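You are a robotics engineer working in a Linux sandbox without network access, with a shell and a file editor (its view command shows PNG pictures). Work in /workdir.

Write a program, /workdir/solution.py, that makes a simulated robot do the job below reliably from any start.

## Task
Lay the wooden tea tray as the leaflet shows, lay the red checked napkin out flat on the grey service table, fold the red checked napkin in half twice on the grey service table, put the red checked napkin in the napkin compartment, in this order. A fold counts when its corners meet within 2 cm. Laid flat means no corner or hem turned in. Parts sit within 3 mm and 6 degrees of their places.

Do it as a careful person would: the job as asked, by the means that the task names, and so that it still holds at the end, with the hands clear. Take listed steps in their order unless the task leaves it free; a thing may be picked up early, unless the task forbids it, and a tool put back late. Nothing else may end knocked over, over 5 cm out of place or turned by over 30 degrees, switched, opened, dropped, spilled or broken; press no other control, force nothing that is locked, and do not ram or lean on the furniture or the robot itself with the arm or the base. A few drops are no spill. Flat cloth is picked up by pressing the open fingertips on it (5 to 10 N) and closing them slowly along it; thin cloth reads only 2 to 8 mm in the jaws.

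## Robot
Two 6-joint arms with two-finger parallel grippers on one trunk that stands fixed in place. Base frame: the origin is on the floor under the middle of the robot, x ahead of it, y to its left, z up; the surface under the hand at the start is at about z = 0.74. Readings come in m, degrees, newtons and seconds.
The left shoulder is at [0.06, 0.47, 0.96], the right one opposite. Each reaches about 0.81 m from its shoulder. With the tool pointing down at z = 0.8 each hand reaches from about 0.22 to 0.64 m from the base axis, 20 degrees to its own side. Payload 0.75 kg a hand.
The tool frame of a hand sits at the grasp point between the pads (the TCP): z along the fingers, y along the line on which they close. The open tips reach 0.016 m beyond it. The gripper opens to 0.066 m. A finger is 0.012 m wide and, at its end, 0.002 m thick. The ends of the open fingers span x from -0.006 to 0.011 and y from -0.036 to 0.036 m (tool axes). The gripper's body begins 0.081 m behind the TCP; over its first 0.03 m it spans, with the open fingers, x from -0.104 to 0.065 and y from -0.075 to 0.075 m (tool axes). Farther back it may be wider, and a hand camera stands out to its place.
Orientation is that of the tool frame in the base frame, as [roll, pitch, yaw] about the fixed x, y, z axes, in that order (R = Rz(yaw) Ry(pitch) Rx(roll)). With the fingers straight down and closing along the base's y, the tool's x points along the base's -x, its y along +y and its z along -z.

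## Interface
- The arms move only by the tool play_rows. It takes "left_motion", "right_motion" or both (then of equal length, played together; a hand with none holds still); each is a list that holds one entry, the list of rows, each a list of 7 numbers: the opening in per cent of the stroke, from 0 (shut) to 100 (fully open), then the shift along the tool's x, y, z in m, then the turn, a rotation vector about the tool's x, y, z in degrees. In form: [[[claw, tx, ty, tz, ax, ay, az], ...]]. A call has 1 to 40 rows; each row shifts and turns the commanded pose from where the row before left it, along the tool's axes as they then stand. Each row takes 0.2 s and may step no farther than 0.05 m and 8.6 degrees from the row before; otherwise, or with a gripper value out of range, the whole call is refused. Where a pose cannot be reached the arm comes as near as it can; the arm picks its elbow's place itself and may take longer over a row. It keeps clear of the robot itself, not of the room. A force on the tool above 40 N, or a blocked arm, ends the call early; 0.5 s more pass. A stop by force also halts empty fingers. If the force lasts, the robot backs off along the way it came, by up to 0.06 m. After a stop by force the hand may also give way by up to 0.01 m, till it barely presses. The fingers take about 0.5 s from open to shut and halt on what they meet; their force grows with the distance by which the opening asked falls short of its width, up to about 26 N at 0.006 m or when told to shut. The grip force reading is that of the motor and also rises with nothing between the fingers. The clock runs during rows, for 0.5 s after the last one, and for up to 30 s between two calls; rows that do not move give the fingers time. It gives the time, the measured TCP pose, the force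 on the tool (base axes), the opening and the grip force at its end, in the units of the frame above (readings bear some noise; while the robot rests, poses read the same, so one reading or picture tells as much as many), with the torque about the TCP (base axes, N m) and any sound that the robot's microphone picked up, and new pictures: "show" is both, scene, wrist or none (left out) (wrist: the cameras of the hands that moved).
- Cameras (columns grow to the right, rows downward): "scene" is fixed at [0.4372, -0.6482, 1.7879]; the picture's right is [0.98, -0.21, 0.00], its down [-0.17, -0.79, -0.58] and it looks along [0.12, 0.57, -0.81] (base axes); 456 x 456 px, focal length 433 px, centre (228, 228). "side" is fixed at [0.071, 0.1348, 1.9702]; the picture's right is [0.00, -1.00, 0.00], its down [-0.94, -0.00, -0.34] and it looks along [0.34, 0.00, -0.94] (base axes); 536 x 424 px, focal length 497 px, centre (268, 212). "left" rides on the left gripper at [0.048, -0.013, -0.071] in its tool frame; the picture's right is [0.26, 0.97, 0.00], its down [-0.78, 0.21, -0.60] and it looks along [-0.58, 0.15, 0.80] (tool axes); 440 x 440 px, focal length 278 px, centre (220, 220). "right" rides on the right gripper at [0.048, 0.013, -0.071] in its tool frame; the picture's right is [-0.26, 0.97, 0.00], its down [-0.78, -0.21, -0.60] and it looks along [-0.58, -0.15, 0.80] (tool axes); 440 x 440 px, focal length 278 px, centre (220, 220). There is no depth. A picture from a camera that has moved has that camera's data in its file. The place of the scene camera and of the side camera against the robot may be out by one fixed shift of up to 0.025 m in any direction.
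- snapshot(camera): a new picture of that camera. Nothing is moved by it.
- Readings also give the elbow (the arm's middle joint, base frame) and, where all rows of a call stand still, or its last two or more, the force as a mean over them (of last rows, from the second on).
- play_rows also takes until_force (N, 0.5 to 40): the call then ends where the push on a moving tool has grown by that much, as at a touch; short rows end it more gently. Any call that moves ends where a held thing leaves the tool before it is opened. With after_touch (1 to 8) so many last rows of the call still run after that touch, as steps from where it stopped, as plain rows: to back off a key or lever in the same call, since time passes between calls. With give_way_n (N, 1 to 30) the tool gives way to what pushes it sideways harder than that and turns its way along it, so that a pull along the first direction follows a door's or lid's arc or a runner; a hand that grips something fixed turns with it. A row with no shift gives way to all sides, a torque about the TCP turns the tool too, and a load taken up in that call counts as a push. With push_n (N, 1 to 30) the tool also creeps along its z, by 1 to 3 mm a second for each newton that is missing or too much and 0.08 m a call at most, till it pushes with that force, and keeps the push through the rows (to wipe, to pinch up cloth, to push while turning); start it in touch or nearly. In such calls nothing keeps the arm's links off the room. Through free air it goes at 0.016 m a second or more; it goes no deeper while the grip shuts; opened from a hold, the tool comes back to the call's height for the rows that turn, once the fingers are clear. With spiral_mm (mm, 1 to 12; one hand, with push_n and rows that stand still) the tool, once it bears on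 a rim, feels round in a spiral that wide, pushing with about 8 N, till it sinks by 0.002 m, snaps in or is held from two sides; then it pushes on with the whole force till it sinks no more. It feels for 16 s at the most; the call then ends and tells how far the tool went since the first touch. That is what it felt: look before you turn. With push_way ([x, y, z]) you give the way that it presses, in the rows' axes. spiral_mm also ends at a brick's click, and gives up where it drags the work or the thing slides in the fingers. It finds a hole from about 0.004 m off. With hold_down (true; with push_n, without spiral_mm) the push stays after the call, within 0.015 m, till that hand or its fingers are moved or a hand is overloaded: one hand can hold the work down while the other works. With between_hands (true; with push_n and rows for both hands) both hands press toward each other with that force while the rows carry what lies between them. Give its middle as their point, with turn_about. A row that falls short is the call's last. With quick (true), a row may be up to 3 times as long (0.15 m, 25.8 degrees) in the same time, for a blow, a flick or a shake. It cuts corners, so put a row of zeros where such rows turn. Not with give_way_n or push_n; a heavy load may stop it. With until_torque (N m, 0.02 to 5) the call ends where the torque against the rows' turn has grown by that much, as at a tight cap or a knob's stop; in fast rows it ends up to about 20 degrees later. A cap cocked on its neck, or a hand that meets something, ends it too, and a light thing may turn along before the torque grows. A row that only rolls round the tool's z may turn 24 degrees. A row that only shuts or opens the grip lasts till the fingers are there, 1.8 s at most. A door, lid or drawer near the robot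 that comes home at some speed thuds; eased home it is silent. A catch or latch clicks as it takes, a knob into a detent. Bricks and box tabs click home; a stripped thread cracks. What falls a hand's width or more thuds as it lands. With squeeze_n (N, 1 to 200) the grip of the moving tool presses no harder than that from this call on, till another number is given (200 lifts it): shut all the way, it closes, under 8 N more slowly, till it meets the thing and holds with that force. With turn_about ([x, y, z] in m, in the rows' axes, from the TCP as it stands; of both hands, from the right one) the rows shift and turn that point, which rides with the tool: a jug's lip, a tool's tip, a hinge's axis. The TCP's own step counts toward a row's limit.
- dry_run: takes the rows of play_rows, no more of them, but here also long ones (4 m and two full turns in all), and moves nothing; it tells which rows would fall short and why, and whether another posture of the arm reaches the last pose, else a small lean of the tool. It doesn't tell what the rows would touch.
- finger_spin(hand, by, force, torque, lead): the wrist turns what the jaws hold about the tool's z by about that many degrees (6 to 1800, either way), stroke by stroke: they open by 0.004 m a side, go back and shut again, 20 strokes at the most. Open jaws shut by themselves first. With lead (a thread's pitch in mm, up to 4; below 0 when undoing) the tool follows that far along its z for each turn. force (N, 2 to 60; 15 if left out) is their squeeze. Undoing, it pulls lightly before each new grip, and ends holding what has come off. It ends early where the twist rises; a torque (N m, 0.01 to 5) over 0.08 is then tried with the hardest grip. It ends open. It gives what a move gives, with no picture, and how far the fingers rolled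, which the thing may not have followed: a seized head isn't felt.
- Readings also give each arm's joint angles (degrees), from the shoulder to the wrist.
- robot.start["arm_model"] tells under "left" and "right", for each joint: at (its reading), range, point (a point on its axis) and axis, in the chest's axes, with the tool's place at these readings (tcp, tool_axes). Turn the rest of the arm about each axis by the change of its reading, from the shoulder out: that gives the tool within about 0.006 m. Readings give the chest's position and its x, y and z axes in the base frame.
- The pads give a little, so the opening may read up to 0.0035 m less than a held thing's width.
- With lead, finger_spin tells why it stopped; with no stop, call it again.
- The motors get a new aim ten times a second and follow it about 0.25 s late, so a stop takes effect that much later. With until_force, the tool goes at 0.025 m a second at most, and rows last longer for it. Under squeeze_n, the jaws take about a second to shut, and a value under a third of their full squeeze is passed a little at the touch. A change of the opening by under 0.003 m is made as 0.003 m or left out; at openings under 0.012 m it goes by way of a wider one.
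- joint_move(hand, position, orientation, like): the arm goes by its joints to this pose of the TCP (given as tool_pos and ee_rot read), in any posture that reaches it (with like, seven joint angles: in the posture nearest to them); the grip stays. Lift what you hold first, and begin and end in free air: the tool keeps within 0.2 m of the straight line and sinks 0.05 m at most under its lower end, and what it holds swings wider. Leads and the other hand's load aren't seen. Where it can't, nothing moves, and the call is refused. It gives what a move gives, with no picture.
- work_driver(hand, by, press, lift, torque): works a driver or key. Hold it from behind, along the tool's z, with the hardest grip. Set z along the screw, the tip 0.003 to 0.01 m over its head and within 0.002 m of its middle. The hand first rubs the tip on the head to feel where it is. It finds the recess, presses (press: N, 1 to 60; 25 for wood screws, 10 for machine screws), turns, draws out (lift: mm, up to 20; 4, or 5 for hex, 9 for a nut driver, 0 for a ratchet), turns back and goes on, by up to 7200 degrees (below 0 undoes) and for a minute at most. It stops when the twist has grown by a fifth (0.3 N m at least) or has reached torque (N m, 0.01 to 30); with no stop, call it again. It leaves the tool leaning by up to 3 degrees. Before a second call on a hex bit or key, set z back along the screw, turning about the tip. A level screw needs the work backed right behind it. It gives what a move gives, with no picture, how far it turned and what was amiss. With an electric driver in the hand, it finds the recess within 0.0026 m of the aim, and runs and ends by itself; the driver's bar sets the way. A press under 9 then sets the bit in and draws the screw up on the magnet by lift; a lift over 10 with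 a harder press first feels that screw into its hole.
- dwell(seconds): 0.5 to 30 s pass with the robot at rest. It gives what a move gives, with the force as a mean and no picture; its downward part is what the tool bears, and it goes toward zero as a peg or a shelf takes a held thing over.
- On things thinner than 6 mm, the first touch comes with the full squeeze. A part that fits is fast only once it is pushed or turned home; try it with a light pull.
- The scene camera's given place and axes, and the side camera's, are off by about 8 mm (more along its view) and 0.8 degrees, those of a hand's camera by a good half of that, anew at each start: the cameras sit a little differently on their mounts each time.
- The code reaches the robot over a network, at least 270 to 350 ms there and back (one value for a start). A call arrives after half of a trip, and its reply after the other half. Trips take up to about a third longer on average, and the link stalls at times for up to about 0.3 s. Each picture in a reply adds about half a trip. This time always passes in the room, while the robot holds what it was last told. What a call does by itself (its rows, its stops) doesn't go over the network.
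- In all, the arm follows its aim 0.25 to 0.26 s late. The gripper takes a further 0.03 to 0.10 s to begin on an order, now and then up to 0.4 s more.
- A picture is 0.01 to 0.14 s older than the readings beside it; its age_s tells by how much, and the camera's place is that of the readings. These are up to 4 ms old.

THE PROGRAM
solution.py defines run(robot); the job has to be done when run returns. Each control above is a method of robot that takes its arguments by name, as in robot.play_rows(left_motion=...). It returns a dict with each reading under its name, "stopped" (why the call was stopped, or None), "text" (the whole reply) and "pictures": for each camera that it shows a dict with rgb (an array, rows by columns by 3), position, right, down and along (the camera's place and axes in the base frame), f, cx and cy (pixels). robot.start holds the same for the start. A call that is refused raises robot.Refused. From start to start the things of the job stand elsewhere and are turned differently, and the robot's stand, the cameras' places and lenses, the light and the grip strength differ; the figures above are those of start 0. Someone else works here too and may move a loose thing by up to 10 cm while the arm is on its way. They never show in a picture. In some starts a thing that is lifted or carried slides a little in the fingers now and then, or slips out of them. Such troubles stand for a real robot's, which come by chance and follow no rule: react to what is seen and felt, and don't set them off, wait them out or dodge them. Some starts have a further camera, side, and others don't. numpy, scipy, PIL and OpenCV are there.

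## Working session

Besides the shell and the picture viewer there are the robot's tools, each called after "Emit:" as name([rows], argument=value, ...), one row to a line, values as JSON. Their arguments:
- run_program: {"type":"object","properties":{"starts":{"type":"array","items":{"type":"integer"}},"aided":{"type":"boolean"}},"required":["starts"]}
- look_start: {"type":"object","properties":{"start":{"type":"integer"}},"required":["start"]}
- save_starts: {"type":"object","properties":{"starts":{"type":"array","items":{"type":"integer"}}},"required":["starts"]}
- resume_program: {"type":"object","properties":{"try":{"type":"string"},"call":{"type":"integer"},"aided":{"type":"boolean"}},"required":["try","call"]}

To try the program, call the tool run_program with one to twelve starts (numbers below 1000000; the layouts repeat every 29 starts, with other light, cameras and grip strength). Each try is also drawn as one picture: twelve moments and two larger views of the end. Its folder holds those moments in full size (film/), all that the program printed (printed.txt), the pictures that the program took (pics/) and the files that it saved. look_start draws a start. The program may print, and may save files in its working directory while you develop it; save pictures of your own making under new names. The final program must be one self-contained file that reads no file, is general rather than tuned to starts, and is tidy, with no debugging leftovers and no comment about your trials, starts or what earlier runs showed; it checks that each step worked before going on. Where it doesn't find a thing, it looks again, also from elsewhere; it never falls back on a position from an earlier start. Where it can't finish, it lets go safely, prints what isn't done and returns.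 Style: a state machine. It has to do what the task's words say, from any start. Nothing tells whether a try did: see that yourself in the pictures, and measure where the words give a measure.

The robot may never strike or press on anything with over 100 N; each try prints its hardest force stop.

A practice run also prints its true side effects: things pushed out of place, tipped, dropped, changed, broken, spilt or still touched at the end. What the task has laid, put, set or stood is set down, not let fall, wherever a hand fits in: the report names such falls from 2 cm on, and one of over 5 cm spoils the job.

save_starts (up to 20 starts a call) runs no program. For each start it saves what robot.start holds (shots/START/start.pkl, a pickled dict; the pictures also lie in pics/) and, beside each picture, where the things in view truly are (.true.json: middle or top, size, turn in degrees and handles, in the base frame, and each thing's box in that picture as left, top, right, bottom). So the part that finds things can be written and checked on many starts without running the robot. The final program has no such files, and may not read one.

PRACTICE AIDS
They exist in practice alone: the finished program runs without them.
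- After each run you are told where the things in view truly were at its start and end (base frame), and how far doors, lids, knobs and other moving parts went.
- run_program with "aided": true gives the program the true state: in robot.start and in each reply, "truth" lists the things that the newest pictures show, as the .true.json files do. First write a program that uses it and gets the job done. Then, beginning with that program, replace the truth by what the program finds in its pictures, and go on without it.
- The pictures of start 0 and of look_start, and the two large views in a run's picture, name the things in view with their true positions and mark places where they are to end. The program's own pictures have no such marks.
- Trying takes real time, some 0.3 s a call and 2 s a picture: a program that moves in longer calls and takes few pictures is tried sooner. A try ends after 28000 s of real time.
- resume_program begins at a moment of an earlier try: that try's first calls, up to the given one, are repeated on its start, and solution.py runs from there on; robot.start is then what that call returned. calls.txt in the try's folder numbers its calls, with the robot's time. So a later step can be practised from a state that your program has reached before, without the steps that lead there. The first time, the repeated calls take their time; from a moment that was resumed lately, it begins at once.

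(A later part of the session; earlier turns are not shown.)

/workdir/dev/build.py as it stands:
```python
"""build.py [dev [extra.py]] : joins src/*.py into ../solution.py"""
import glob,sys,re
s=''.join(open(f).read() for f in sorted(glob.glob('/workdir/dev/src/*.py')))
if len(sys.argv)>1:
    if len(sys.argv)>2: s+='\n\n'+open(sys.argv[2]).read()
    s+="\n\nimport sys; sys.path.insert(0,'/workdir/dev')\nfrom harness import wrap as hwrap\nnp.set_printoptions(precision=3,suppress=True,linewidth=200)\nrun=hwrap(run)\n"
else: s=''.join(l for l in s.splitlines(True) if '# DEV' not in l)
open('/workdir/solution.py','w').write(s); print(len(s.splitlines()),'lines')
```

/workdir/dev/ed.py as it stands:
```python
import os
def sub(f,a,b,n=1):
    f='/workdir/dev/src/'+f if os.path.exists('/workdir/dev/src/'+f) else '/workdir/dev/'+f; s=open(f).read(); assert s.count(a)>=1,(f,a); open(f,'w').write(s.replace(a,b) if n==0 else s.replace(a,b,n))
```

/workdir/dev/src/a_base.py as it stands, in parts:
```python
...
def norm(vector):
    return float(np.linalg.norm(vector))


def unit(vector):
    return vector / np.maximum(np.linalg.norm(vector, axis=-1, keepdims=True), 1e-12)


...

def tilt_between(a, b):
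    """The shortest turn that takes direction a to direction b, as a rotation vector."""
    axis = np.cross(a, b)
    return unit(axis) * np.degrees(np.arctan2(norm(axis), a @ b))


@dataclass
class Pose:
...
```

```bash
cd /workdir/dev; grep -ln tilt_between *.py src/*.py | head; cat > tidy2.py <<'EOF'
from ed import sub
sub('a_base.py','''def tilt_between(a, b):
    """The shortest turn that takes direction a to direction b, as a rotation vector."""
    axis = np.cross(a, b)
    return unit(axis) * np.degrees(np.arctan2(norm(axis), a @ b))


''','')
EOF
python3 tidy2.py; python3 build.py; cd ..; python3 -c "import solution"; cp solution.py dev/old/solution_054.py; sed -n 90,780p solution.py
```

```text
src/a_base.py
2059 lines
        return Pose(about + R @ (self.p - about), R @ self.R)


def upright(pose):
    return Pose(pose.p, spin(bearing(pose.R[:, 0])))


# ---------------------------------------------------------------- pictures and edge models

LIGHT, GREEN, WARM = 0, 1, 2


class View:
    """A picture with the pose of its camera (x right, y down, z along the view)."""

    def __init__(self, picture, camera=None):
        axes = np.stack([picture[k] for k in ("right", "down", "along")], 1)
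        self.camera = camera or Pose(np.array(picture["position"], float), axes)
        self.picture, self.rgb = picture, picture["rgb"]
        self.f = picture["f"]
        self.centre = np.array([picture["cx"], picture["cy"]]) - 0.5
        self.clear = np.ones(self.rgb.shape[:2], np.float32)
        r, g, b = np.moveaxis(cv2.GaussianBlur(self.rgb.astype(np.float32), (0, 0), 0.7), 2, 0)
        total = r + g + b
        scale = max(float(np.percentile(total, 70)), 60.0)
        self.channels = [total / scale, 3 * (g - r) / scale, 3 * (r - b) / scale]

    def project(self, points):
        local = (np.asarray(points) - self.camera.p) @ self.camera.R
        return self.centre + self.f * local[..., :2] / np.maximum(local[..., 2:], 1e-3)

    def on_plane(self, pixels, z):
        flat = (np.asarray(pixels, float) - self.centre) / self.f
        rays = np.concatenate([flat, np.ones_like(flat[..., :1])], -1) @ self.camera.R.T
        return self.camera.p + rays * (z - self.camera.p[2]) / np.minimum(rays[..., 2:], -1e-3)

    def sees(self, points):
        return sample(self.clear, self.project(points)) > 0.99


def sample(image, pixels, outside=0.0):
    """Bilinear values of an image at an array of pixel positions."""
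    where = [pixels[..., 1], pixels[..., 0]]
    return ndimage.map_coordinates(image, where, order=1, cval=outside)


@dataclass
class Outline:
    """Points on a thing's edges; a channel rises (sign 1), falls (-1) or does either (0) along `across`."""
    points: np.ndarray
    along: np.ndarray
    across: np.ndarray
    sign: np.ndarray
    channel: np.ndarray

    def __add__(self, other):
        return Outline(*(np.concatenate(pair) for pair in zip(vars(self).values(), vars(other).values())))

    def __getitem__(self, chosen):
        return Outline(*(values[chosen] for values in vars(self).values()))


def ring(radius, z, sign, channel=LIGHT, centre=(0.0, 0.0), count=60):
    angles = np.arange(count) * 360.0 / count
    return Outline(at_height(centre, z) + radius * heading(angles), heading(angles + 90), heading(angles),
                   np.full(count, sign), np.full(count, channel))


def segment(start, end, across, sign, channel=LIGHT, count=20):
    start, end = np.array(start, float), np.array(end, float)
    points = start + (np.arange(count)[:, None] + 0.5) / count * (end - start)
    return Outline(points, np.tile(unit(end - start), (count, 1)), np.tile(np.array(across, float), (count, 1)),
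                   np.full(count, sign), np.full(count, channel))


def edge_profiles(view, outline, pose, reach):
    """How strongly the picture changes at half-pixel steps across each projected outline point."""
    pixels = view.project(pose(outline.points))
    tangent = unit(view.project(pose(outline.points + 1e-4 * outline.along)) - pixels)
    normal = tangent[:, ::-1] * [1, -1]
    outward = view.project(pose(outline.points + 1e-4 * outline.across)) - pixels
    normal *= np.where(np.sum(normal * outward, 1) < 0, -1, 1)[:, None]
    steps = np.arange(-reach - 1.5, reach + 1.51, 0.5)
    grid = pixels[:, None] + steps[:, None] * normal[:, None]
    values = np.zeros(grid.shape[:2])
    for channel in np.unique(outline.channel):
        rows = outline.channel == channel
        for side in (-1, 0, 1):
            values[rows] += sample(view.channels[channel], grid[rows] + side * tangent[rows, None]) / 3
    slope = values[:, 4:] - values[:, :-4]
    slope = np.where(outline.sign[:, None] == 0, np.abs(slope), slope * outline.sign[:, None])
    clear = ndimage.minimum_filter1d(sample(view.clear, grid), 7, axis=1)[:, 2:-2] > 0.99
    return pixels, normal, steps[2:-2], slope * clear, clear[:, clear.shape[1] // 2]


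def nearest_edges(view, outline, pose, reach):
    """For each outline point: the edge found near it, its normal, its strength, and whether it is in view."""
    pixels, normal, steps, slope, visible = edge_profiles(view, outline, pose, reach)
    inner = slope[:, 1:-1]
    peaks = (inner >= slope[:, :-2]) & (inner > slope[:, 2:])
    appeal = peaks * np.sqrt(np.maximum(inner, 0)) * np.exp(-0.5 * (steps[1:-1] / (0.7 * reach)) ** 2)
    rows, best = np.arange(len(pixels)), np.argmax(appeal, 1) + 1
    before, peak, after = (slope[rows, best + k] for k in (-1, 0, 1))
    offset = steps[best] + 0.25 * np.clip((before - after) / np.minimum(before - 2 * peak + after, -1e-9), -1, 1)
    strength = np.where(appeal.max(1) > 0, peak, 0.0)
    return pixels + offset[:, None] * normal, normal, strength, visible


@dataclass
class Fit:
    """A fitted pose, the shares of the outline that were confirmed and in view, and the confirming edges."""
    pose: Pose
    support: float
    seen: float
    points: np.ndarray
    edges: np.ndarray
    normal: np.ndarray


def fit_outline(view, shape, start, spread, reaches, prior=None):
    """Moves and turns a model until its outline lies on the picture's edges.

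    shape(pose) gives the outline; spread holds the prior's widths (three shifts, three turns).
    """
    prior, pose = prior or start, start
    spread = np.maximum(np.array(spread, float), 1e-7)
    probe = np.array([1e-4] * 3 + [0.05] * 3)

    def varied(base, change):
        return Pose(base.p + change[:3], turn(change[3:]) @ base.R)

    for reach in reaches:
        outline = shape(pose)
        edges, normal, strength, visible = nearest_edges(view, outline, pose, reach)
        trust = np.clip(strength / 0.08, 0, 1) ** 2

        def misses(candidate):
            return np.sum((view.project(candidate(outline.points)) - edges) * normal, 1)

        now = misses(pose)
        slopes = np.stack([(misses(varied(pose, d)) - now) / d.sum() for d in np.diag(probe)], 1) * spread
        drift = np.r_[pose.p - prior.p, turn_vector(pose.R @ prior.R.T)] / spread
        change = np.zeros(6)
        for width in np.geomspace(reach, max(0.15 * reach, 0.45), 5):
            weight = trust / (1 + ((now + slopes @ change) / width) ** 2) ** 2
            normal_matrix = (slopes.T * weight) @ slopes + np.eye(6)
            change = -np.linalg.solve(normal_matrix, (slopes.T * weight) @ now + drift)
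        pose = varied(pose, change * spread)
    hits = (np.abs(misses(pose)) < 0.9) & (strength > 0.035) & visible
    return Fit(pose, hits.sum() / max(visible.sum(), 1), visible.mean(), outline.points[hits], edges[hits], normal[hits])


# ---------------------------------------------------------------- the hand as its camera sees it

FULL_OPENING = 0.066
TIP = np.array([0.003, 0.0, 0.015])     # middle between the finger ends, in the tool frame


def finger_outline(opening):
    """The straight silhouette edges near both finger ends, in the tool frame."""
    parts = []
    for side in (1, -1):
        def at(x, y, z):
            return x, side * (opening / 2 + y), z
        parts += [segment(at(0.0085, 0.0025, 0.014), at(0.0146, 0.0155, -0.016), (1, 0, 0), 1, count=20),
                  segment(at(-0.00185, 0.0001, 0.014), at(-0.01615, 0.004, -0.026), (0, -side, 0), 1, count=24),
                  segment(at(0.007, 0.0, 0.0151), at(-0.001, 0.0, 0.01495), (0, -side, 0), 1, count=8)]
    return sum(parts[1:], parts[0])


def hide_fingers(view, tool, opening):
    """Marks the parts of a hand camera's picture that the fingers cover."""
    mask = np.zeros(view.clear.shape, np.uint8)
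    tip = [(0.0083, 0.0, 0.015), (0.0083, 0.0022, 0.015), (-0.0016, 0.0, 0.015), (-0.0016, 0.0022, 0.015)]
    shank = [(0.0185, 0.024, -0.035), (0.0185, 0.0, -0.035), (-0.025, 0.0065, -0.051), (-0.025, 0.03, -0.051)]
    root = [(0.0185, 0.0, -0.029), (0.0185, 0.06, -0.029), (0.02, 0.0, -0.06), (-0.03, 0.008, -0.075),
            (-0.03, 0.06, -0.075), (0.02, 0.06, -0.06)]
    for side in (1, -1):
        for corners in (tip + shank, root):
            points = (np.array(corners) + [0, opening / 2, 0]) * [1, side, 1]
            hull = cv2.convexHull(np.round(view.project(tool(points))).astype(np.int32))
            cv2.fillConvexPoly(mask, hull, 1)
    view.clear = 1 - cv2.dilate(mask, np.ones((5, 5), np.uint8)).astype(np.float32)


def locate_camera(picture, given_mount, opening):
    """The true place of a hand camera in the tool frame, from where it sees the fingers."""
    view, outline, still = View(picture, given_mount), finger_outline(opening), Pose(np.zeros(3))
    smooth = cv2.GaussianBlur(view.channels[LIGHT], (0, 0), 1.5)
    normal = edge_profiles(view, outline, still, 1)[1]
    shifts = np.stack(np.meshgrid(*[np.arange(-0.012, 0.0121, 0.001)] * 3), -1).reshape(-1, 1, 3)
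    pixels = view.project(outline.points + shifts)
    rise = np.clip(sample(smooth, pixels + normal) - sample(smooth, pixels - normal), -0.1, 0.1).sum(1)
    fit = fit_outline(view, lambda _: outline, Pose(shifts[np.argmax(rise), 0]),
                      [0.004] * 3 + [0.4] * 3, (6, 4, 2, 2), still)
    return fit.pose.inverse() @ given_mount, fit.support


# ---------------------------------------------------------------- the arms

UPPER_ARM, FOREARM, HAND_LENGTH = 0.3059, 0.3, 0.2
SHOULDERS = {"left": np.array([0.06, 0.47, 0.96]), "right": np.array([0.06, -0.47, 0.96])}
DOWN = np.diag([-1.0, 1.0, -1.0])
TRAVEL_HEIGHT = TABLE_Z + 0.135
PARKED = {"left": Pose(np.array([0.32, 0.42, 0.96]), DOWN), "right": Pose(np.array([0.30, -0.40, 0.96]), DOWN)}
ROW_LIMITS = (0.0495, 8.5)
TOOL_IN_WRIST = np.array([[0.0, 0.0, 1.0], [0.0, 1.0, 0.0], [-1.0, 0.0, 0.0]])


def joints_of(hand, pose):
    """Waist, upper arm elevation, elbow bend, forearm roll, wrist pitch and wrist roll for a tool pose."""
    wrist = pose.p - HAND_LENGTH * pose.R[:, 2] - SHOULDERS[hand]
    span = min(norm(wrist), UPPER_ARM + FOREARM - 1e-4)
    elevation = np.degrees(np.arcsin(unit(wrist)[2])
                           + np.arccos((UPPER_ARM ** 2 + span ** 2 - FOREARM ** 2) / (2 * UPPER_ARM * span)))
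    bend = np.degrees(np.arccos((span ** 2 - UPPER_ARM ** 2 - FOREARM ** 2) / (2 * UPPER_ARM * FOREARM)))
    forearm = spin(bearing(wrist)) @ turn([0, bend - elevation, 0])
    wrist_angles = Rotation.from_matrix(forearm.T @ pose.R @ TOOL_IN_WRIST.T).as_euler("XYX", degrees=True)
    return np.r_[bearing(wrist), elevation, bend, wrist_angles]


def pose_of(hand, joints):
    waist, elevation, bend = joints[:3]
    upper = spin(waist) @ turn([0, -elevation, 0])
    forearm = upper @ turn([0, bend, 0])
    R = forearm @ Rotation.from_euler("XYX", joints[3:], degrees=True).as_matrix() @ TOOL_IN_WRIST
    return Pose(SHOULDERS[hand] + UPPER_ARM * upper[:, 0] + FOREARM * forearm[:, 0] + HAND_LENGTH * R[:, 2], R)


def within_reach(hand, pose):
    """Whether the arm takes this pose with some room left in every joint."""
    waist, elevation, bend, roll, pitch, wrist_roll = joints_of(hand, pose)
    return (abs(waist) < 110 and 12 < elevation < 125 and 27 < bend < 150
            and abs(roll) < 100 and 18 < pitch < 119 and abs(wrist_roll) < 165)


def joint_lag(joints, direction):
    """How far the command has to lead the joints against sag and friction, by the way each last moved."""
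    lever = np.cos(np.radians(joints[1]))
    friction = np.array([0.1, 0.39 + 0.55 * lever, 0.34, 0.15, 0.17, 0.1])
    return np.array([0, lever, 0, 0, 0, 0]) + friction * direction


def hand_axes(hand, point, lean=0.0, roll=0.0):
    """Fingers down, leaning away from the shoulder towards a point, rolled about their own axis."""
    return spin(bearing(point - SHOULDERS[hand])) @ turn([0, -lean, 0]) @ spin(roll) @ DOWN


def between(hand, start, end, share):
    """A pose on the straight way between two; wide turns go the way round that the wrist allows."""
    point, change = start.p + share * (end.p - start.p), turn_vector(end.R @ start.R.T)
    first, last = joints_of(hand, start), joints_of(hand, end)
    if norm(change) > 60 or abs(last[5] - first[5]) > 120:
        return Pose(point, pose_of(hand, first + share * (last - first)).R)
    return Pose(point, turn(share * change) @ start.R)


def fine_enough(poses, step, angle):
    return all(norm(b.p - a.p) <= step and norm(turn_vector(b.R @ a.R.T)) <= angle for a, b in zip(poses, poses[1:]))


def still(opening):
    """A row that only sets the jaws."""
    return [100 * opening / FULL_OPENING] + 6 * [0]


class Arm:
    """One arm: its latest readings, its calibration and the state of its joints' friction."""

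    def __init__(self, hand, start):
        self.hand = hand
        self.offsets, self.shift = np.zeros(6), np.zeros(3)
        self.direction = np.zeros(6)
        self.claw = FULL_OPENING
        self.read(start)
        given = self.reading.inverse() @ View(start["pictures"][hand]).camera
        self.given_mount = self.mount = Pose(given.p, turn(turn_vector(given.R)))

    def read(self, reply):
        angles = Rotation.from_euler("xyz", reply[self.hand + "_ee_rot"], degrees=True)
        self.reading = Pose(np.array(reply[self.hand + "_tool_pos"], float), angles.as_matrix())
        self.opening = reply[self.hand + "_grip_width"]
        self.squeeze = reply[self.hand + "_finger_force"]
        self.force = np.array(reply[self.hand + "_wrist_force"], float)

    def pose_at(self, joints):
        return pose_of(self.hand, joints + self.offsets).shifted(self.shift)

    @property
    def pose(self):
        return self.pose_at(joints_of(self.hand, self.reading))

    def view(self, picture):
        view = View(picture, self.pose @ self.mount)
        hide_fingers(view, self.pose, self.opening)
        return view

    def rows(self, poses, opening):
        """The rows that take the tool through these true poses, and the joints' direction after each."""
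        joints, direction = joints_of(self.hand, self.reading), self.direction
        command = pose_of(self.hand, joints + joint_lag(joints, direction))
        rows, directions = [], []
        for pose in poses:
            wanted = joints_of(self.hand, pose.shifted(-self.shift)) - self.offsets
            direction, joints = np.clip(direction + (wanted - joints) / 0.06, -1, 1), wanted
            following = pose_of(self.hand, joints + joint_lag(joints, direction))
            step, command = command.inverse() @ following, following
            rows.append([100 * opening / FULL_OPENING, *step.p, *turn_vector(step.R)])
            directions.append(direction)
        return np.round(rows, 6), directions


class Rig:
    """The two arms and the calls that move them. Poses are true poses of the tool, by hand."""

    def __init__(self, robot):
        self.robot = robot
        self.arms = {hand: Arm(hand, robot.start) for hand in HANDS}
< truncated lines 321-412 >
...s are laid flat; rows run along x, columns along y."""

    def __init__(self, low, high, cell, z=TABLE_Z):
        self.low, self.cell = at_height(low, z), cell
        counts = np.round((np.array(high[:2]) - low[:2]) / cell).astype(int)
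        self.points = self.at(np.moveaxis(np.indices(counts), 0, -1))

    def at(self, cells):
        cells = np.asarray(cells, float)
        return self.low + self.cell * np.concatenate([cells, 0 * cells[..., :1]], -1)

    def cells(self, points):
        return (np.asarray(points) - self.low)[..., :2] / self.cell

    def laid(self, view, image):
        return sample(image, view.project(self.points)).astype(np.float32)


def tray_outline(pose, view):
    eye = pose.inverse()(view.camera.p)
    outline = (ring(MAT_RADII[0], MAT_TOP, -1, GREEN, LARGE_MAT) + ring(MAT_RADII[1], MAT_TOP, -1, GREEN, SMALL_MAT, 40))
    for axis in (0, 1):
        for side in (1, -1):
            out, half_side = side * np.eye(3)[axis], TRAY_HALF[1 - axis] * np.eye(3)[1 - axis]
            middle = out * TRAY_HALF[axis] + UP * (0.0 if eye @ out > TRAY_HALF[axis] else TRAY_HEIGHT)
            outline += segment(middle - half_side, middle + half_side, out, -1, WARM, 30)
    return outline


def spot_tray(view, near, span, yaws=range(-180, 180, 5)):
    """The tray's rough pose in one picture: two green discs on a wooden oblong."""
    plan = Plan(near[:2] - span - 0.22, near[:2] + span + 0.22, 0.005, TABLE_Z + MAT_TOP)
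    green = plan.laid(view, np.clip(view.channels[GREEN] / 0.3, -1, 1) * view.clear)
    local = Plan(np.array([-0.22, -0.22]), np.array([0.225, 0.225]), plan.cell).points * [1, 1, 0]
    best = (-np.inf, None)
    for yaw in yaws:
        points = local @ spin(yaw)
        on_mat = sum(np.linalg.norm((points - mat)[..., :2], axis=-1) < radius
                     for mat, radius in zip((LARGE_MAT, SMALL_MAT), MAT_RADII))
        beyond = np.max(np.abs(points[..., :2]) - TRAY_HALF, -1)
        pattern = 5.0 * on_mat - 1.0 * (beyond < 0) + 1.0 * (np.abs(beyond - 0.0125) < 0.0125)
        match = cv2.matchTemplate(green, pattern.astype(np.float32), cv2.TM_CCORR)
        cell = np.unravel_index(np.argmax(match), match.shape)
        if match[cell] > best[0]:
            best = match[cell], Pose(at_height(plan.at(cell) + 0.22, TABLE_Z), spin(yaw))
    return best[1]


def fit_tray(view, start, reaches=(16, 12, 8, 6, 4, 3, 2)):
    return fit_outline(view, lambda pose: tray_outline(pose, view), start, [0.015] * 3 + [4] * 3, reaches)


class Survey:
    """Sightings of things at rest, and the calibration of the arms that explains them all. Mark 0 is the tray."""

    def __init__(self, rig):
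        self.rig, self.marks, self.sightings = rig, [], []

    def new_mark(self, pose):
        self.marks.append(upright(Pose(at_height(pose.p, TABLE_Z), pose.R)))
        return len(self.marks) - 1

    def note(self, hand, view, fit, mark):
        self.sightings.append((hand, joints_of(hand, self.rig[hand].reading), view, fit, mark))

    def calibrate(self):
        """Finds the joint offsets of the arms and the places of the marks; gives the tray's pose."""
        rig, spread = self.rig, np.array([1.0, 1.0, 1.0, 3.0, 2.0, 2.0, 0.006, 0.006, 0.006])
        usual = np.array([[0.3, 0.1, 0.8], [0.5, 0.15, 0.8], [0.3, 0.45, 0.8], [0.5, 0.4, 0.8]])
        usual = [(hand, point, joints_of(hand, Pose(point, DOWN)))
                 for hand, side in zip(HANDS, (1, -1)) for point in usual * [1, side, 1]]

        def applied(x):
            for hand, values in zip(HANDS, x[:18].reshape(2, 9) * spread):
                rig[hand].offsets, rig[hand].shift = values[:6], values[6:]
            marks = [mark.shifted(level(0.01 * move)) for mark, move in zip(self.marks, x[19:].reshape(-1, 2))]
            return [Pose(marks[0].p, spin(x[18]) @ marks[0].R)] + marks[1:]

        def misses(x):
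            marks, found = applied(x), [x[:18], 0.1 * x[18:]]
            for hand, joints, view, fit, mark in self.sightings:
                view.camera = rig[hand].pose_at(joints) @ rig[hand].mount
                miss = np.sum((view.project(marks[mark](fit.points)) - fit.edges) * fit.normal, 1)
                found.append(miss * (5 if mark else 10) / np.sqrt(len(miss)))
            return np.concatenate(found + [(rig[hand].pose_at(joints).p - point) / 0.006 for hand, point, joints in usual])

        known = [np.r_[rig[hand].offsets, rig[hand].shift] / spread for hand in HANDS]
        guess = np.concatenate(known + [np.zeros(1 + 2 * len(self.marks))])
        self.marks = applied(least_squares(misses, guess, max_nfev=6).x)
        return self.marks[0]


def aimed_at(arm, target, distance, lean, roll):
    """The tool pose that shows a point above the fingers in the hand's picture."""
    axes = hand_axes(arm.hand, target, lean, roll)
    pose = Pose(target - axes @ arm.mount(distance * unit(np.array([0.0, -0.27, 1.0]))), axes)
    return pose.raised(max(TABLE_Z + 0.135 - pose.p[2], 0.0))


def viewpoint(arm, target, distance, lean=0, roll=0):
    """The same, leaning as much more as the arm's reach demands; None if that doesn't help."""
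    poses = (aimed_at(arm, target, distance, tried, roll) for tried in range(lean, 70, 3))
    return next((pose for pose in poses if within_reach(arm.hand, pose)), None)


# ---------------------------------------------------------------- seeing the napkin

NAPKIN_SIDE, STRIPE_WIDTH = 0.322, 0.008
FIRST_STRIPES = (0.043, 0.037)      # from the top layer's hemmed edge, and from its other loose edge


def disc(radius):
    size = 2 * int(round(radius)) + 1
    return cv2.getStructuringElement(cv2.MORPH_ELLIPSE, (size, size))


def largest_patch(mask):
    labels, count = ndimage.label(mask)
    if count == 0:
        return mask.astype(bool)
    return labels == 1 + np.argmax(np.bincount(labels.ravel())[1:])


def log_colours(view, points):
    smooth, pixels = np.log(cv2.GaussianBlur(view.rgb.astype(np.float32), (0, 0), 0.8) + 4), view.project(points)
    return np.dstack([sample(smooth[..., k], pixels) for k in range(3)])


def red_and_pale(view, plan, clear):
    """Two maps over a plan, each 1 at its threshold: the napkin's red checks, and its pale stripes and hem."""
    colour = log_colours(view, plan.points)
    r, g, b = np.moveaxis(colour, 2, 0)
    rough = ((r - g) - 1.5 * np.maximum(g - b, 0) > 0.3) & clear
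    gap = plan.cell * ndimage.distance_transform_edt(~(rough | ((r - b > 0.35) & clear)))
    around = (gap > 0.015) & (gap < 0.05) & clear
    table = np.median(colour[around], 0) if around.any() else np.full(3, np.median(g))
    r, g, b = np.moveaxis(colour - table, 2, 0)
    return ((r - g) - 2 * np.maximum(g - b, 0)) / 0.35, (r + (r - g) - 2 * np.maximum(g - b - 0.1, 0)) / 0.35


class Cloth:
    """The napkin's footprint on a level plane round a point, put together from one or more pictures.

    What is pale counts as its hem up to a given distance from the red checks.
    """

    def __init__(self, views, near, span=0.36, z=TABLE_Z + 0.001, hem=0.02):
        self.plan = plan = Plan(near[:2] - span, near[:2] + span, 0.0015, z)
        self.views = views
        weight, red, pale = 1e-6, 0.0, 0.0
        for view in views:
            sight, clear = plan.points - view.camera.p, plan.laid(view, view.clear) > 0.99
            share = clear * (-sight[..., 2] / np.sum(sight ** 2, -1) ** 1.5) ** 2
            maps = np.clip(red_and_pale(view, plan, clear), -1, 2)
            weight, red, pale = weight + share, red + share * maps[0], pale + share * maps[1]
        self.seen, self.red, self.pale = weight > 1e-3, red / weight, pale / weight
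        checks = cv2.morphologyEx((self.red > 1).astype(np.uint8), cv2.MORPH_OPEN, disc(1))
        core = largest_patch(cv2.morphologyEx(checks, cv2.MORPH_CLOSE, disc(7)))
        border = (ndimage.distance_transform_edt(~core) < hem / plan.cell) & (self.pale > 1)
        whole = cv2.morphologyEx((core | border).astype(np.uint8), cv2.MORPH_CLOSE, disc(2))
        self.mask = ndimage.binary_fill_holes(largest_patch(cv2.morphologyEx(whole, cv2.MORPH_OPEN, disc(2))))
        self.area = self.mask.sum() * plan.cell ** 2
        if self.area < 0.001:
            raise Trouble("the napkin is not in sight")
        contour = max(cv2.findContours(self.mask.astype(np.uint8), cv2.RETR_EXTERNAL, cv2.CHAIN_APPROX_NONE)[0], key=len)
        self.rim = plan.at(contour[:, 0, ::-1])
        middle, _, angle = cv2.minAreaRect(self.rim[:, :2].astype(np.float32))
        self.centre, self.yaw = at_height(middle, TABLE_Z), wrap(angle, 90)
        self.size = np.ptp(self.rim @ spin(self.yaw), axis=0)[:2]
        self.corners = np.array([self.corner(self.yaw + diagonal) for diagonal in (45, 135, 225, 315)])
        self.hidden = ndimage.binary_dilation(~self.seen, iterations=3)[tuple(contour[:, 0, ::-1].T)]

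    @property
    def pose(self):
        """The middle of its corners, and the turn of its sides."""
        sides = np.roll(self.corners, -1, 0) - self.corners
        askew = [wrap(bearing(side) - self.yaw, 90) for side in sides]
        return Pose(at_height(self.corners.mean(0), TABLE_Z), spin(self.yaw + np.median(askew)))

    @property
    def sides(self):
        """The lengths of its left, near, right and far sides."""
        return np.linalg.norm(np.roll(self.corners, -1, 0) - self.corners, axis=1)

    def is_folded(self, times):
        """Whether it has the area and the outline of the napkin folded in half so many times."""
        ideal = NAPKIN_SIDE / np.array([2, times])
        return self.area < 1.2 * ideal.prod() and np.abs(np.sort(self.size) - ideal - 0.005).max() < 0.025

    def gap_to(self, point):
        return -cv2.pointPolygonTest(self.rim[:, :2].astype(np.float32), tuple(map(float, point[:2])), True)

    def corner(self, diagonal):
        """Where the two stretches of the rim meet that run up to its farthest point along a bearing."""
        tip = self.rim[np.argmax(self.rim @ heading(diagonal))]
        away = self.rim - tip
        distance, side = np.linalg.norm(away, axis=1), away @ heading(diagonal + 90)
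        normals, offsets = [], []
        for sign in (1, -1):
            points = self.rim[(distance > 0.008) & (distance < 0.05) & (sign * side > 0), :2]
            if len(points) < 5:
                return tip
            normal = np.linalg.svd(points - points.mean(0), full_matrices=False)[2][1]
            normals.append(normal)
            offsets.append(normal @ points.mean(0))
        crossing = at_height(np.linalg.lstsq(np.array(normals), np.array(offsets), rcond=None)[0], tip[2])
        return crossing if norm(crossing - tip) < 0.01 else tip

    def edge(self, start, way, breadth=0.025):
        """How far the cloth reaches from a point along a direction, and how wide a red strip runs along it there.

        The strip is the lower of two layers, showing beyond the pale hem of the upper one.
        """
        steps = np.arange(-0.08, 0.4, 0.0005)
        across = np.linspace(-breadth, breadth, 21)[:, None, None] * np.cross(UP, way)
        cells = self.plan.cells(start + steps[:, None] * way + across)[..., ::-1]
        inside = sample(self.mask.astype(np.float32), cells) > 0.5
        lines, last = np.arange(len(cells)), np.max(np.arange(len(steps)) * inside, 1)
        beyond = cells[lines, np.minimum(last + 10, len(steps) - 1)]
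        lines = lines[(last > 50) & (sample(self.seen.astype(np.float32), beyond) > 0.99)]
        if len(lines) < 4:
            raise Trouble("an edge of the napkin is hidden")
        inward = np.median(sample(self.red, cells[lines[:, None], last[lines, None] - np.arange(6, 50)]), 0)
        hem = inward < 0.6 * np.maximum.accumulate(np.maximum(inward, 1.5))
        return float(np.median(steps[last[lines]])), 0.0005 * (6 + np.argmax(np.r_[hem, True]))

    def recess(self):
        """Twice folded, with its loose corners far left: the way from the top layer's corner to the outermost ones.

        The top layer's edges hardly show against the cloth under them, so they are reckoned from its stripes.
        """
        corner, ways, steps = self.corners[0], heading(self.yaw + np.array([0, 90])), np.arange(-0.025, 0.03, 0.0005)
        points = corner - 0.003 * UP + steps[:, None, None] * ways[0] + steps[:, None] * ways[1]
        view = max(self.views, key=lambda view: view.sees(points).mean())
        patch = log_colours(view, points)
        ground = np.median(patch[:50, 66:86], (0, 1))
        r, g, b = np.moveaxis(patch - ground, 2, 0)
        cloth = (r - g > 0.3) | (b - g > 0.25 if ground[0] - ground[2] > 0.3 else r > 0.2)
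        cloth = largest_patch(cv2.morphologyEx(cloth.astype(np.uint8), cv2.MORPH_OPEN, disc(2)))
        reaches = [np.max(steps[rows.any(1)], initial=steps[0]) for rows in (cloth[:, 20:], cloth[20:].T)]
        return sum(way * (0.011 - side * stripe_beside(view, corner + (reach - inset - 0.011) * way, -other,
                                                       (0.016, 0.034), 0.017, corner[2])[0])
                   for way, other, side, reach, inset in zip(ways, ways[::-1], (1, -1), reaches, FIRST_STRIPES))


def stripe_beside(view, point, way, band, window=0.019, z=TABLE_Z + 0.002):
    """How far left of a line the nearest pale stripe runs, over a stretch of that line, and how plain it is."""
    step, half = 0.00025, 16
    offsets = np.arange(-window - 2 * half * step, window + (2 * half + 0.5) * step, step)
    pixels = view.project(at_height(point, z) + offsets[:, None] * np.cross(UP, way)
                          + np.linspace(*band, 9)[:, None, None] * way)
    colour = np.log(view.rgb.astype(np.float32) + 4)
    pale, clear = sample(colour[..., 1] - colour[..., 0], pixels), sample(view.clear, pixels) > 0.99
    profile = np.where(clear.any(0), (pale * clear).sum(0) / np.maximum(clear.sum(0), 1), np.median(pale))
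    score = np.convolve(profile, np.repeat([-1, 1, 1, -1], half) / (2 * half), "valid")
    return offsets[2 * half + np.argmax(score[:-1])], score.max()


# ---------------------------------------------------------------- hands on the table

def facing(forward, lean):
    """Tool axes with the camera behind, the fingers leaning forward, and the jaws closing across that."""
    return spin(forward) @ turn([0, -lean, 0]) @ DOWN


def toe(axes):
    """The point between the finger ends that meets the table first, in the tool frame."""
    return TIP - [0.005 * np.clip(axes[2, 0] / 0.1, -1, 1), 0, 0]


def standing_on(point, axes):
    return Pose(point - axes @ toe(axes), axes)


# ---------------------------------------------------------------- the tea things and how they look

@dataclass(frozen=True, eq=False)
class Part:
    """A round tea thing in its own frame: the origin under its middle, the pot's handle along x."""
    name: str
    height: float
    rings: tuple            # its sharp circles, the two plainest first: radius, height, sign and channel
```

Emit:
run_program(starts=[259,260,261,262,263,264,265,266,267,268,269,270])

```text
start 259: the program ran to its end; ended at 705 s after 331 calls; force stops 0; side effects: none; picture: runs/054_start259/film.png
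truly, at the start (base frame, m): small steel teapot middle [0.645, 0.434, 0.78], turned -173.0 degrees; tea infuser middle [0.492, 0.446, 0.764], turned -17.0 degrees; teapot lid middle [0.299, 0.42, 0.755], turned -92.0 degrees; clay cup middle [0.571, 0.315, 0.771], turned 63.0 degrees; red checked napkin middle [0.411, 0.093, 0.74], its own corners [[0.216, 0.228, 0.741], [0.276, -0.09, 0.741], [0.595, -0.036, 0.741], [0.535, 0.281, 0.741]], 100% lying open; grey service table top [0.57, 0.09, 0.74], turned -90.0 degrees; napkin compartment top [0.369, -0.255, 0.746], turned -90.0 degrees; wooden tea tray middle [0.438, -0.255, 0.753], turned -90.0 degrees
truly, at the end (base frame, m): small steel teapot middle [0.542, -0.294, 0.788], turned -90.0 degrees; tea infuser middle [0.543, -0.291, 0.797], turned -117.0 degrees; teapot lid middle [0.543, -0.291, 0.829], turned 179.0 degrees; clay cup middle [0.539, -0.182, 0.779], turned 11.0 degrees; red checked napkin middle [0.366, -0.248, 0.749], its own corners [[0.447, -0.174, 0.747], [0.443, -0.174, 0.749], [0.433, -0.17, 0.749], [0.442, -0.172, 0.747]], 26% lying open; grey service table top [0.57, 0.09, 0.74], turned -90.0 degrees; napkin compartment top [0.369, -0.255, 0.746], turned -90.0 degrees; wooden tea tray middle [0.438, -0.255, 0.753], turned -90.0 degrees
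Done.

start 260: the program ran to its end; ended at 794 s after 355 calls; force stops 0; side effects: none; picture: runs/054_start260/film.png
truly, at the start (base frame, m): small steel teapot middle [0.592, 0.358, 0.78], turned -108.0 degrees; tea infuser middle [0.626, 0.216, 0.764], turned 9.0 degrees; teapot lid middle [0.415, 0.261, 0.755], turned -173.0 degrees; clay cup middle [0.378, 0.404, 0.771], turned 146.0 degrees; red checked napkin middle [0.478, 0.005, 0.74], its own corners [[0.278, 0.13, 0.741], [0.352, -0.184, 0.746], [0.668, -0.116, 0.741], [0.594, 0.198, 0.741]], 100% lying open; grey service table top [0.62, 0.04, 0.74], turned -90.0 degrees; napkin compartment top [0.419, -0.305, 0.746], turned -90.0 degrees
truly, at the end (base frame, m): small steel teapot middle [0.592, -0.342, 0.788], turned -92.0 degrees; tea infuser middle [0.593, -0.339, 0.797], turned -61.0 degrees; teapot lid middle [0.593, -0.34, 0.829], turned 123.0 degrees; clay cup middle [0.594, -0.229, 0.779], turned 114.0 degrees; red checked napkin middle [0.423, -0.293, 0.76], its own corners [[0.395, -0.161, 0.767], [0.484, -0.398, 0.747], [0.488, -0.397, 0.747], [0.482, -0.387, 0.747]], 26% lying open; grey service table top [0.62, 0.04, 0.74], turned -90.0 degrees; napkin compartment top [0.421, -0.299, 0.746], turned -91.0 degrees; wooden tea tray middle [0.49, -0.301, 0.753], turned -91.0 degrees
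check_napkin: the napkin doesn't lie folded in its compartment
check_napkin: the napkin doesn't lie folded in its compartment
check_napkin: the napkin doesn't lie folded in its compartment
Not done: put the napkin in its compartment

start 261: the program ran to its end; ended at 689 s after 304 calls; force stops 0; side effects: none; picture: runs/054_start261/film.png
truly, at the start (base frame, m): small steel teapot middle [0.478, 0.561, 0.78], turned -167.0 degrees; tea infuser middle [0.414, 0.401, 0.764], turned 21.0 degrees; teapot lid middle [0.39, 0.273, 0.755], turned -89.0 degrees; clay cup middle [0.594, 0.274, 0.771], turned 3.0 degrees; red checked napkin middle [0.438, 0.042, 0.74], its own corners [[0.287, 0.223, 0.741], [0.26, -0.099, 0.741], [0.582, -0.132, 0.741], [0.608, 0.19, 0.741]], 100% lying open; grey service table top [0.57, 0.09, 0.74], turned -90.0 degrees; napkin compartment top [0.369, -0.255, 0.746], turned -90.0 degrees; wooden tea tray middle [0.438, -0.255, 0.753], turned -90.0 degrees
truly, at the end (base frame, m): small steel teapot middle [0.543, -0.294, 0.788], turned -89.0 degrees; tea infuser middle [0.543, -0.291, 0.797], turned -69.0 degrees; teapot lid middle [0.543, -0.291, 0.829], turned -159.0 degrees; clay cup middle [0.541, -0.181, 0.779], turned -47.0 degrees; red checked napkin middle [0.371, -0.272, 0.751], its own corners [[0.447, -0.196, 0.747], [0.444, -0.196, 0.749], [0.449, -0.195, 0.748], [0.437, -0.198, 0.748]], 26% lying open; grey service table top [0.57, 0.09, 0.74], turned -90.0 degrees; napkin compartment top [0.369, -0.255, 0.746], turned -90.0 degrees; wooden tea tray middle [0.438, -0.255, 0.753], turned -90.0 degrees
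fold_again: a pinch hasn't taken the napkin as it should
Done.

start 262: the program ran to its end; ended at 689 s after 312 calls; force stops 0; side effects: none; picture: runs/054_start262/film.png
truly, at the start (base frame, m): small steel teapot middle [0.582, 0.383, 0.78], turned -118.0 degrees; tea infuser middle [0.389, 0.274, 0.764], turned -2.0 degrees; teapot lid middle [0.504, 0.215, 0.755], turned 153.0 degrees; clay cup middle [0.332, 0.457, 0.771], turned 33.0 degrees; red checked napkin middle [0.413, 0.005, 0.74], its own corners [[0.242, 0.167, 0.741], [0.253, -0.156, 0.741], [0.576, -0.151, 0.741], [0.564, 0.172, 0.741]], 100% lying open; grey service table top [0.57, 0.04, 0.74], turned -90.0 degrees; napkin compartment top [0.369, -0.305, 0.746], turned -90.0 degrees; wooden tea tray middle [0.438, -0.305, 0.753], turned -90.0 degrees; tea tray leaflet middle [0.753, -0.142, 0.873], turned -94.0 degrees
truly, at the end (base frame, m): small steel teapot middle [0.541, -0.344, 0.788], turned -90.0 degrees; tea infuser middle [0.541, -0.341, 0.797], turned -76.0 degrees; teapot lid middle [0.542, -0.341, 0.829], turned 83.0 degrees; clay cup middle [0.54, -0.232, 0.779], turned -47.0 degrees; red checked napkin middle [0.366, -0.309, 0.751], its own corners [[0.446, -0.234, 0.747], [0.437, -0.233, 0.75], [0.437, -0.231, 0.749], [0.442, -0.231, 0.747]], 26% lying open; grey service table top [0.57, 0.04, 0.74], turned -90.0 degrees; napkin compartment top [0.369, -0.305, 0.746], turned -90.0 degrees; wooden tea tray middle [0.438, -0.305, 0.753], turned -90.0 degrees
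Done.

start 263: the program ran to its end; ended at 593 s after 269 calls; force stops 0; side effects: none; picture: runs/054_start263/film.png
truly, at the start (base frame, m): small steel teapot middle [0.498, 0.237, 0.78], turned -171.0 degrees; tea infuser middle [0.292, 0.215, 0.764], turned 12.0 degrees; teapot lid middle [0.288, 0.348, 0.755], turned 26.0 degrees; clay cup middle [0.427, 0.385, 0.771], turned -132.0 degrees; red checked napkin middle [0.414, 0.011, 0.74], its own corners [[0.22, 0.147, 0.741], [0.278, -0.171, 0.741], [0.597, -0.12, 0.741], [0.539, 0.198, 0.741]], 100% lying open; grey service table top [0.52, 0.04, 0.74], turned -90.0 degrees; napkin compartment top [0.319, -0.305, 0.746], turned -90.0 degrees; wooden tea tray middle [0.388, -0.305, 0.753], turned -90.0 degrees; tea tray leaflet middle [0.705, -0.183, 0.873], turned -98.0 degrees
truly, at the end (base frame, m): small steel teapot middle [0.49, -0.344, 0.788], turned -92.0 degrees; tea infuser middle [0.491, -0.341, 0.797], turned -28.0 degrees; teapot lid middle [0.491, -0.34, 0.829], turned -46.0 degrees; clay cup middle [0.491, -0.231, 0.779], turned 165.0 degrees; red checked napkin middle [0.325, -0.303, 0.753], its own corners [[0.402, -0.231, 0.747], [0.4, -0.232, 0.75], [0.402, -0.228, 0.749], [0.396, -0.227, 0.748]], 25% lying open; grey service table top [0.52, 0.04, 0.74], turned -90.0 degrees; napkin compartment top [0.319, -0.305, 0.746], turned -90.0 degrees; wooden tea tray middle [0.388, -0.305, 0.753], turned -90.0 degrees
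Done.

start 264: the program ran to its end; ended at 637 s after 273 calls; force stops 0; side effects: none; picture: runs/054_start264/film.png
truly, at the start (base frame, m): small steel teapot middle [0.762, 0.454, 0.78], turned 132.0 degrees; tea infuser middle [0.436, 0.349, 0.764], turned -46.0 degrees; teapot lid middle [0.539, 0.218, 0.755], turned -156.0 degrees; clay cup middle [0.579, 0.334, 0.771], turned -178.0 degrees; red checked napkin middle [0.46, 0.023, 0.74], its own corners [[0.298, 0.195, 0.741], [0.291, -0.128, 0.741], [0.613, -0.142, 0.741], [0.621, 0.181, 0.741]], 100% lying open; grey service table top [0.62, 0.04, 0.74], turned -90.0 degrees; napkin compartment top [0.419, -0.305, 0.746], turned -90.0 degrees; wooden tea tray middle [0.488, -0.305, 0.753], turned -90.0 degrees
truly, at the end (base frame, m): small steel teapot middle [0.59, -0.344, 0.788], turned -89.0 degrees; tea infuser middle [0.59, -0.342, 0.797], turned -112.0 degrees; teapot lid middle [0.59, -0.341, 0.829], turned 143.0 degrees; clay cup middle [0.592, -0.23, 0.779], turned 142.0 degrees; red checked napkin middle [0.421, -0.316, 0.751], its own corners [[0.49, -0.235, 0.747], [0.483, -0.235, 0.75], [0.489, -0.231, 0.748], [0.484, -0.23, 0.747]], 25% lying open; grey service table top [0.62, 0.04, 0.74], turned -90.0 degrees; napkin compartment top [0.419, -0.305, 0.746], turned -90.0 degrees; wooden tea tray middle [0.488, -0.305, 0.753], turned -90.0 degrees
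hand_over: the teapot doesn't stay where it is
Done.

start 265: the program ran to its end; ended at 671 s after 289 calls; force stops 0; side effects: none; picture: runs/054_start265/film.png
truly, at the start (base frame, m): small steel teapot middle [0.674, 0.226, 0.78], turned 164.0 degrees; tea infuser middle [0.432, 0.202, 0.764], turned 110.0 degrees; teapot lid middle [0.311, 0.279, 0.755], turned -58.0 degrees; clay cup middle [0.292, 0.39, 0.771], turned -156.0 degrees; red checked napkin middle [0.374, 0.016, 0.74], its own corners [[0.199, 0.174, 0.741], [0.218, -0.148, 0.741], [0.541, -0.136, 0.741], [0.522, 0.187, 0.741]], 100% lying open; grey service table top [0.52, 0.04, 0.74], turned -90.0 degrees; napkin compartment top [0.319, -0.305, 0.746], turned -90.0 degrees; wooden tea tray middle [0.388, -0.305, 0.753], turned -90.0 degrees; tea tray leaflet middle [0.714, -0.095, 0.873], turned -101.0 degrees
truly, at the end (base frame, m): small steel teapot middle [0.49, -0.344, 0.788], turned -89.0 degrees; tea infuser middle [0.49, -0.34, 0.797], turned 48.0 degrees; teapot lid middle [0.491, -0.341, 0.829], turned -130.0 degrees; clay cup middle [0.491, -0.23, 0.779], turned 150.0 degrees; red checked napkin middle [0.326, -0.302, 0.752], its own corners [[0.391, -0.225, 0.747], [0.396, -0.224, 0.75], [0.398, -0.222, 0.749], [0.398, -0.221, 0.748]], 26% lying open; grey service table top [0.52, 0.04, 0.74], turned -90.0 degrees; napkin compartment top [0.319, -0.305, 0.746], turned -90.0 degrees; wooden tea tray middle [0.388, -0.305, 0.753], turned -90.0 degrees
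Done.

start 266: the program ran to its end; ended at 745 s after 323 calls; force stops 0; side effects: none; picture: runs/054_start266/film.png
truly, at the start (base frame, m): small steel teapot middle [0.539, 0.492, 0.78], turned -147.0 degrees; tea infuser middle [0.453, 0.294, 0.764], turned 158.0 degrees; teapot lid middle [0.654, 0.266, 0.755], turned 88.0 degrees; clay cup middle [0.313, 0.293, 0.771], turned 84.0 degrees; red checked napkin middle [0.437, 0.047, 0.741], its own corners [[0.22, 0.139, 0.741], [0.346, -0.134, 0.779], [0.644, -0.043, 0.741], [0.521, 0.255, 0.741]], 100% lying open; grey service table top [0.57, 0.09, 0.74], turned -90.0 degrees; napkin compartment top [0.369, -0.255, 0.746], turned -90.0 degrees; wooden tea tray middle [0.438, -0.255, 0.753], turned -90.0 degrees; tea tray leaflet middle [0.743, -0.151, 0.873], turned -94.0 degrees
truly, at the end (base frame, m): small steel teapot middle [0.542, -0.294, 0.788], turned -89.0 degrees; tea infuser middle [0.54, -0.291, 0.797], turned 77.0 degrees; teapot lid middle [0.542, -0.291, 0.829], turned 8.0 degrees; clay cup middle [0.541, -0.18, 0.779], turned 44.0 degrees; red checked napkin middle [0.371, -0.263, 0.751], its own corners [[0.447, -0.185, 0.747], [0.439, -0.183, 0.75], [0.439, -0.183, 0.749], [0.438, -0.18, 0.747]], 25% lying open; grey service table top [0.57, 0.09, 0.74], turned -90.0 degrees; napkin compartment top [0.369, -0.255, 0.746], turned -90.0 degrees; wooden tea tray middle [0.438, -0.255, 0.753], turned -90.0 degrees
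Done.

start 267: the program ran to its end; ended at 594 s after 197 calls; force stops 0; side effects: none; picture: runs/054_start267/film.png
truly, at the start (base frame, m): small steel teapot middle [0.632, 0.411, 0.78], turned -107.0 degrees; tea infuser middle [0.369, 0.424, 0.764], turned -143.0 degrees; teapot lid middle [0.504, 0.427, 0.755], turned -7.0 degrees; clay cup middle [0.445, 0.268, 0.771], turned -31.0 degrees; red checked napkin middle [0.382, 0.054, 0.74], its own corners [[0.22, 0.226, 0.741], [0.213, -0.097, 0.74], [0.536, -0.111, 0.741], [0.543, 0.212, 0.741]], 100% lying open; grey service table top [0.57, 0.09, 0.74], turned -90.0 degrees; napkin compartment top [0.369, -0.255, 0.746], turned -90.0 degrees; wooden tea tray middle [0.438, -0.255, 0.753], turned -90.0 degrees
truly, at the end (base frame, m): small steel teapot middle [0.539, -0.293, 0.788], turned -87.0 degrees; tea infuser middle [0.378, 0.466, 0.764], turned 180.0 degrees; teapot lid middle [0.504, 0.427, 0.755], turned -7.0 degrees; clay cup middle [0.445, 0.268, 0.771], turned -31.0 degrees; red checked napkin middle [0.382, 0.054, 0.74], its own corners [[0.22, 0.226, 0.741], [0.213, -0.097, 0.74], [0.536, -0.111, 0.741], [0.543, 0.212, 0.741]], 100% lying open; grey service table top [0.57, 0.09, 0.74], turned -90.0 degrees; napkin compartment top [0.369, -0.255, 0.746], turned -90.0 degrees; wooden tea tray middle [0.438, -0.255, 0.753], turned -90.0 degrees
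hand_over: the infuser is not in the hand (stopped in row 4 (left hand): the held thing left the tool; the commanded pose is now the measured one)
find_parts: the infuser is not in sight
find_parts: the infuser is not in sight
find_parts: the infuser is not in sight
find_parts: the infuser is not in sight
find_parts: the infuser is not in sight
find_parts: the infuser is not in sight
Not done: lay the tea tray; lay the napkin out flat; fold the napkin twice; put the napkin in its compartment

start 268: the program ran to its end; ended at 889 s after 379 calls; force stops 0; side effects: none; picture: runs/054_start268/film.png
truly, at the start (base frame, m): small steel teapot middle [0.444, 0.266, 0.78], turned -73.0 degrees; tea infuser middle [0.314, 0.29, 0.764], turned 110.0 degrees; teapot lid middle [0.454, 0.403, 0.755], turned -89.0 degrees; clay cup middle [0.693, 0.258, 0.771], turned 122.0 degrees; red checked napkin middle [0.438, 0.034, 0.74], its own corners [[0.239, 0.162, 0.741], [0.31, -0.154, 0.741], [0.626, -0.089, 0.741], [0.555, 0.226, 0.741]], 100% lying open; grey service table top [0.52, 0.04, 0.74], turned -90.0 degrees; napkin compartment top [0.319, -0.305, 0.746], turned -90.0 degrees; wooden tea tray middle [0.388, -0.305, 0.753], turned -90.0 degrees; tea tray leaflet middle [0.751, -0.067, 0.873], turned -90.0 degrees
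truly, at the end (base frame, m): small steel teapot middle [0.491, -0.344, 0.788], turned -89.0 degrees; tea infuser middle [0.492, -0.342, 0.797], turned 37.0 degrees; teapot lid middle [0.491, -0.342, 0.829], turned -179.0 degrees; clay cup middle [0.491, -0.231, 0.779], turned 64.0 degrees; red checked napkin middle [0.326, -0.312, 0.751], its own corners [[0.403, -0.24, 0.747], [0.404, -0.236, 0.749], [0.403, -0.227, 0.747], [0.382, -0.231, 0.747]], 27% lying open; grey service table top [0.52, 0.04, 0.74], turned -90.0 degrees; napkin compartment top [0.319, -0.305, 0.746], turned -90.0 degrees; wooden tea tray middle [0.388, -0.305, 0.753], turned -90.0 degrees
place_part: the infuser is not in the hand (stopped in row 9 (right hand): the held thing left the tool; the commanded pose is now the measured one)
place_part: the cup is not in the hand (stopped in row 7 (right hand): the held thing left the tool; the commanded pose is now the measured one)
Done.

start 269: the program ran to its end; ended at 642 s after 288 calls; force stops 0; side effects: none; picture: runs/054_start269/film.png
truly, at the start (base frame, m): small steel teapot middle [0.56, 0.443, 0.78], turned 32.0 degrees; tea infuser middle [0.292, 0.388, 0.764], turned -69.0 degrees; teapot lid middle [0.387, 0.442, 0.755], turned -68.0 degrees; clay cup middle [0.42, 0.318, 0.771], turned -158.0 degrees; red checked napkin middle [0.433, 0.08, 0.741], its own corners [[0.254, 0.235, 0.741], [0.279, -0.087, 0.741], [0.601, -0.069, 0.744], [0.576, 0.253, 0.741]], 100% lying open; grey service table top [0.52, 0.04, 0.74], turned -90.0 degrees; napkin compartment top [0.319, -0.305, 0.746], turned -90.0 degrees; wooden tea tray middle [0.388, -0.305, 0.753], turned -90.0 degrees
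truly, at the end (base frame, m): small steel teapot middle [0.49, -0.343, 0.788], turned -92.0 degrees; tea infuser middle [0.489, -0.34, 0.797], turned -152.0 degrees; teapot lid middle [0.49, -0.339, 0.829], turned -167.0 degrees; clay cup middle [0.491, -0.23, 0.779], turned 150.0 degrees; red checked napkin middle [0.316, -0.315, 0.751], its own corners [[0.385, -0.234, 0.747], [0.382, -0.234, 0.75], [0.385, -0.232, 0.748], [0.382, -0.233, 0.747]], 25% lying open; grey service table top [0.52, 0.04, 0.74], turned -90.0 degrees; napkin compartment top [0.319, -0.305, 0.746], turned -90.0 degrees; wooden tea tray middle [0.388, -0.305, 0.753], turned -90.0 degrees
Done.

start 270: the program ran to its end; ended at 646 s after 287 calls; force stops 0; side effects: none; picture: runs/054_start270/film.png
truly, at the start (base frame, m): small steel teapot middle [0.533, 0.534, 0.78], turned -125.0 degrees; tea infuser middle [0.425, 0.307, 0.764], turned 35.0 degrees; teapot lid middle [0.285, 0.337, 0.755], turned 0.0 degrees; clay cup middle [0.36, 0.516, 0.771], turned 153.0 degrees; red checked napkin middle [0.439, 0.065, 0.74], its own corners [[0.236, 0.186, 0.741], [0.317, -0.126, 0.741], [0.631, -0.052, 0.741], [0.55, 0.261, 0.741]], 100% lying open; grey service table top [0.57, 0.09, 0.74], turned -90.0 degrees; napkin compartment top [0.369, -0.255, 0.746], turned -90.0 degrees; wooden tea tray middle [0.438, -0.255, 0.753], turned -90.0 degrees
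truly, at the end (base frame, m): small steel teapot middle [0.54, -0.293, 0.788], turned -89.0 degrees; tea infuser middle [0.539, -0.289, 0.797], turned -51.0 degrees; teapot lid middle [0.541, -0.289, 0.829], turned -69.0 degrees; clay cup middle [0.541, -0.181, 0.779], turned 62.0 degrees; red checked napkin middle [0.377, -0.262, 0.75], its own corners [[0.464, -0.191, 0.747], [0.458, -0.192, 0.749], [0.448, -0.185, 0.749], [0.456, -0.186, 0.747]], 27% lying open; grey service table top [0.57, 0.09, 0.74], turned -90.0 degrees; napkin compartment top [0.369, -0.255, 0.746], turned -90.0 degrees; wooden tea tray middle [0.438, -0.255, 0.753], turned -90.0 degrees
Done.
```

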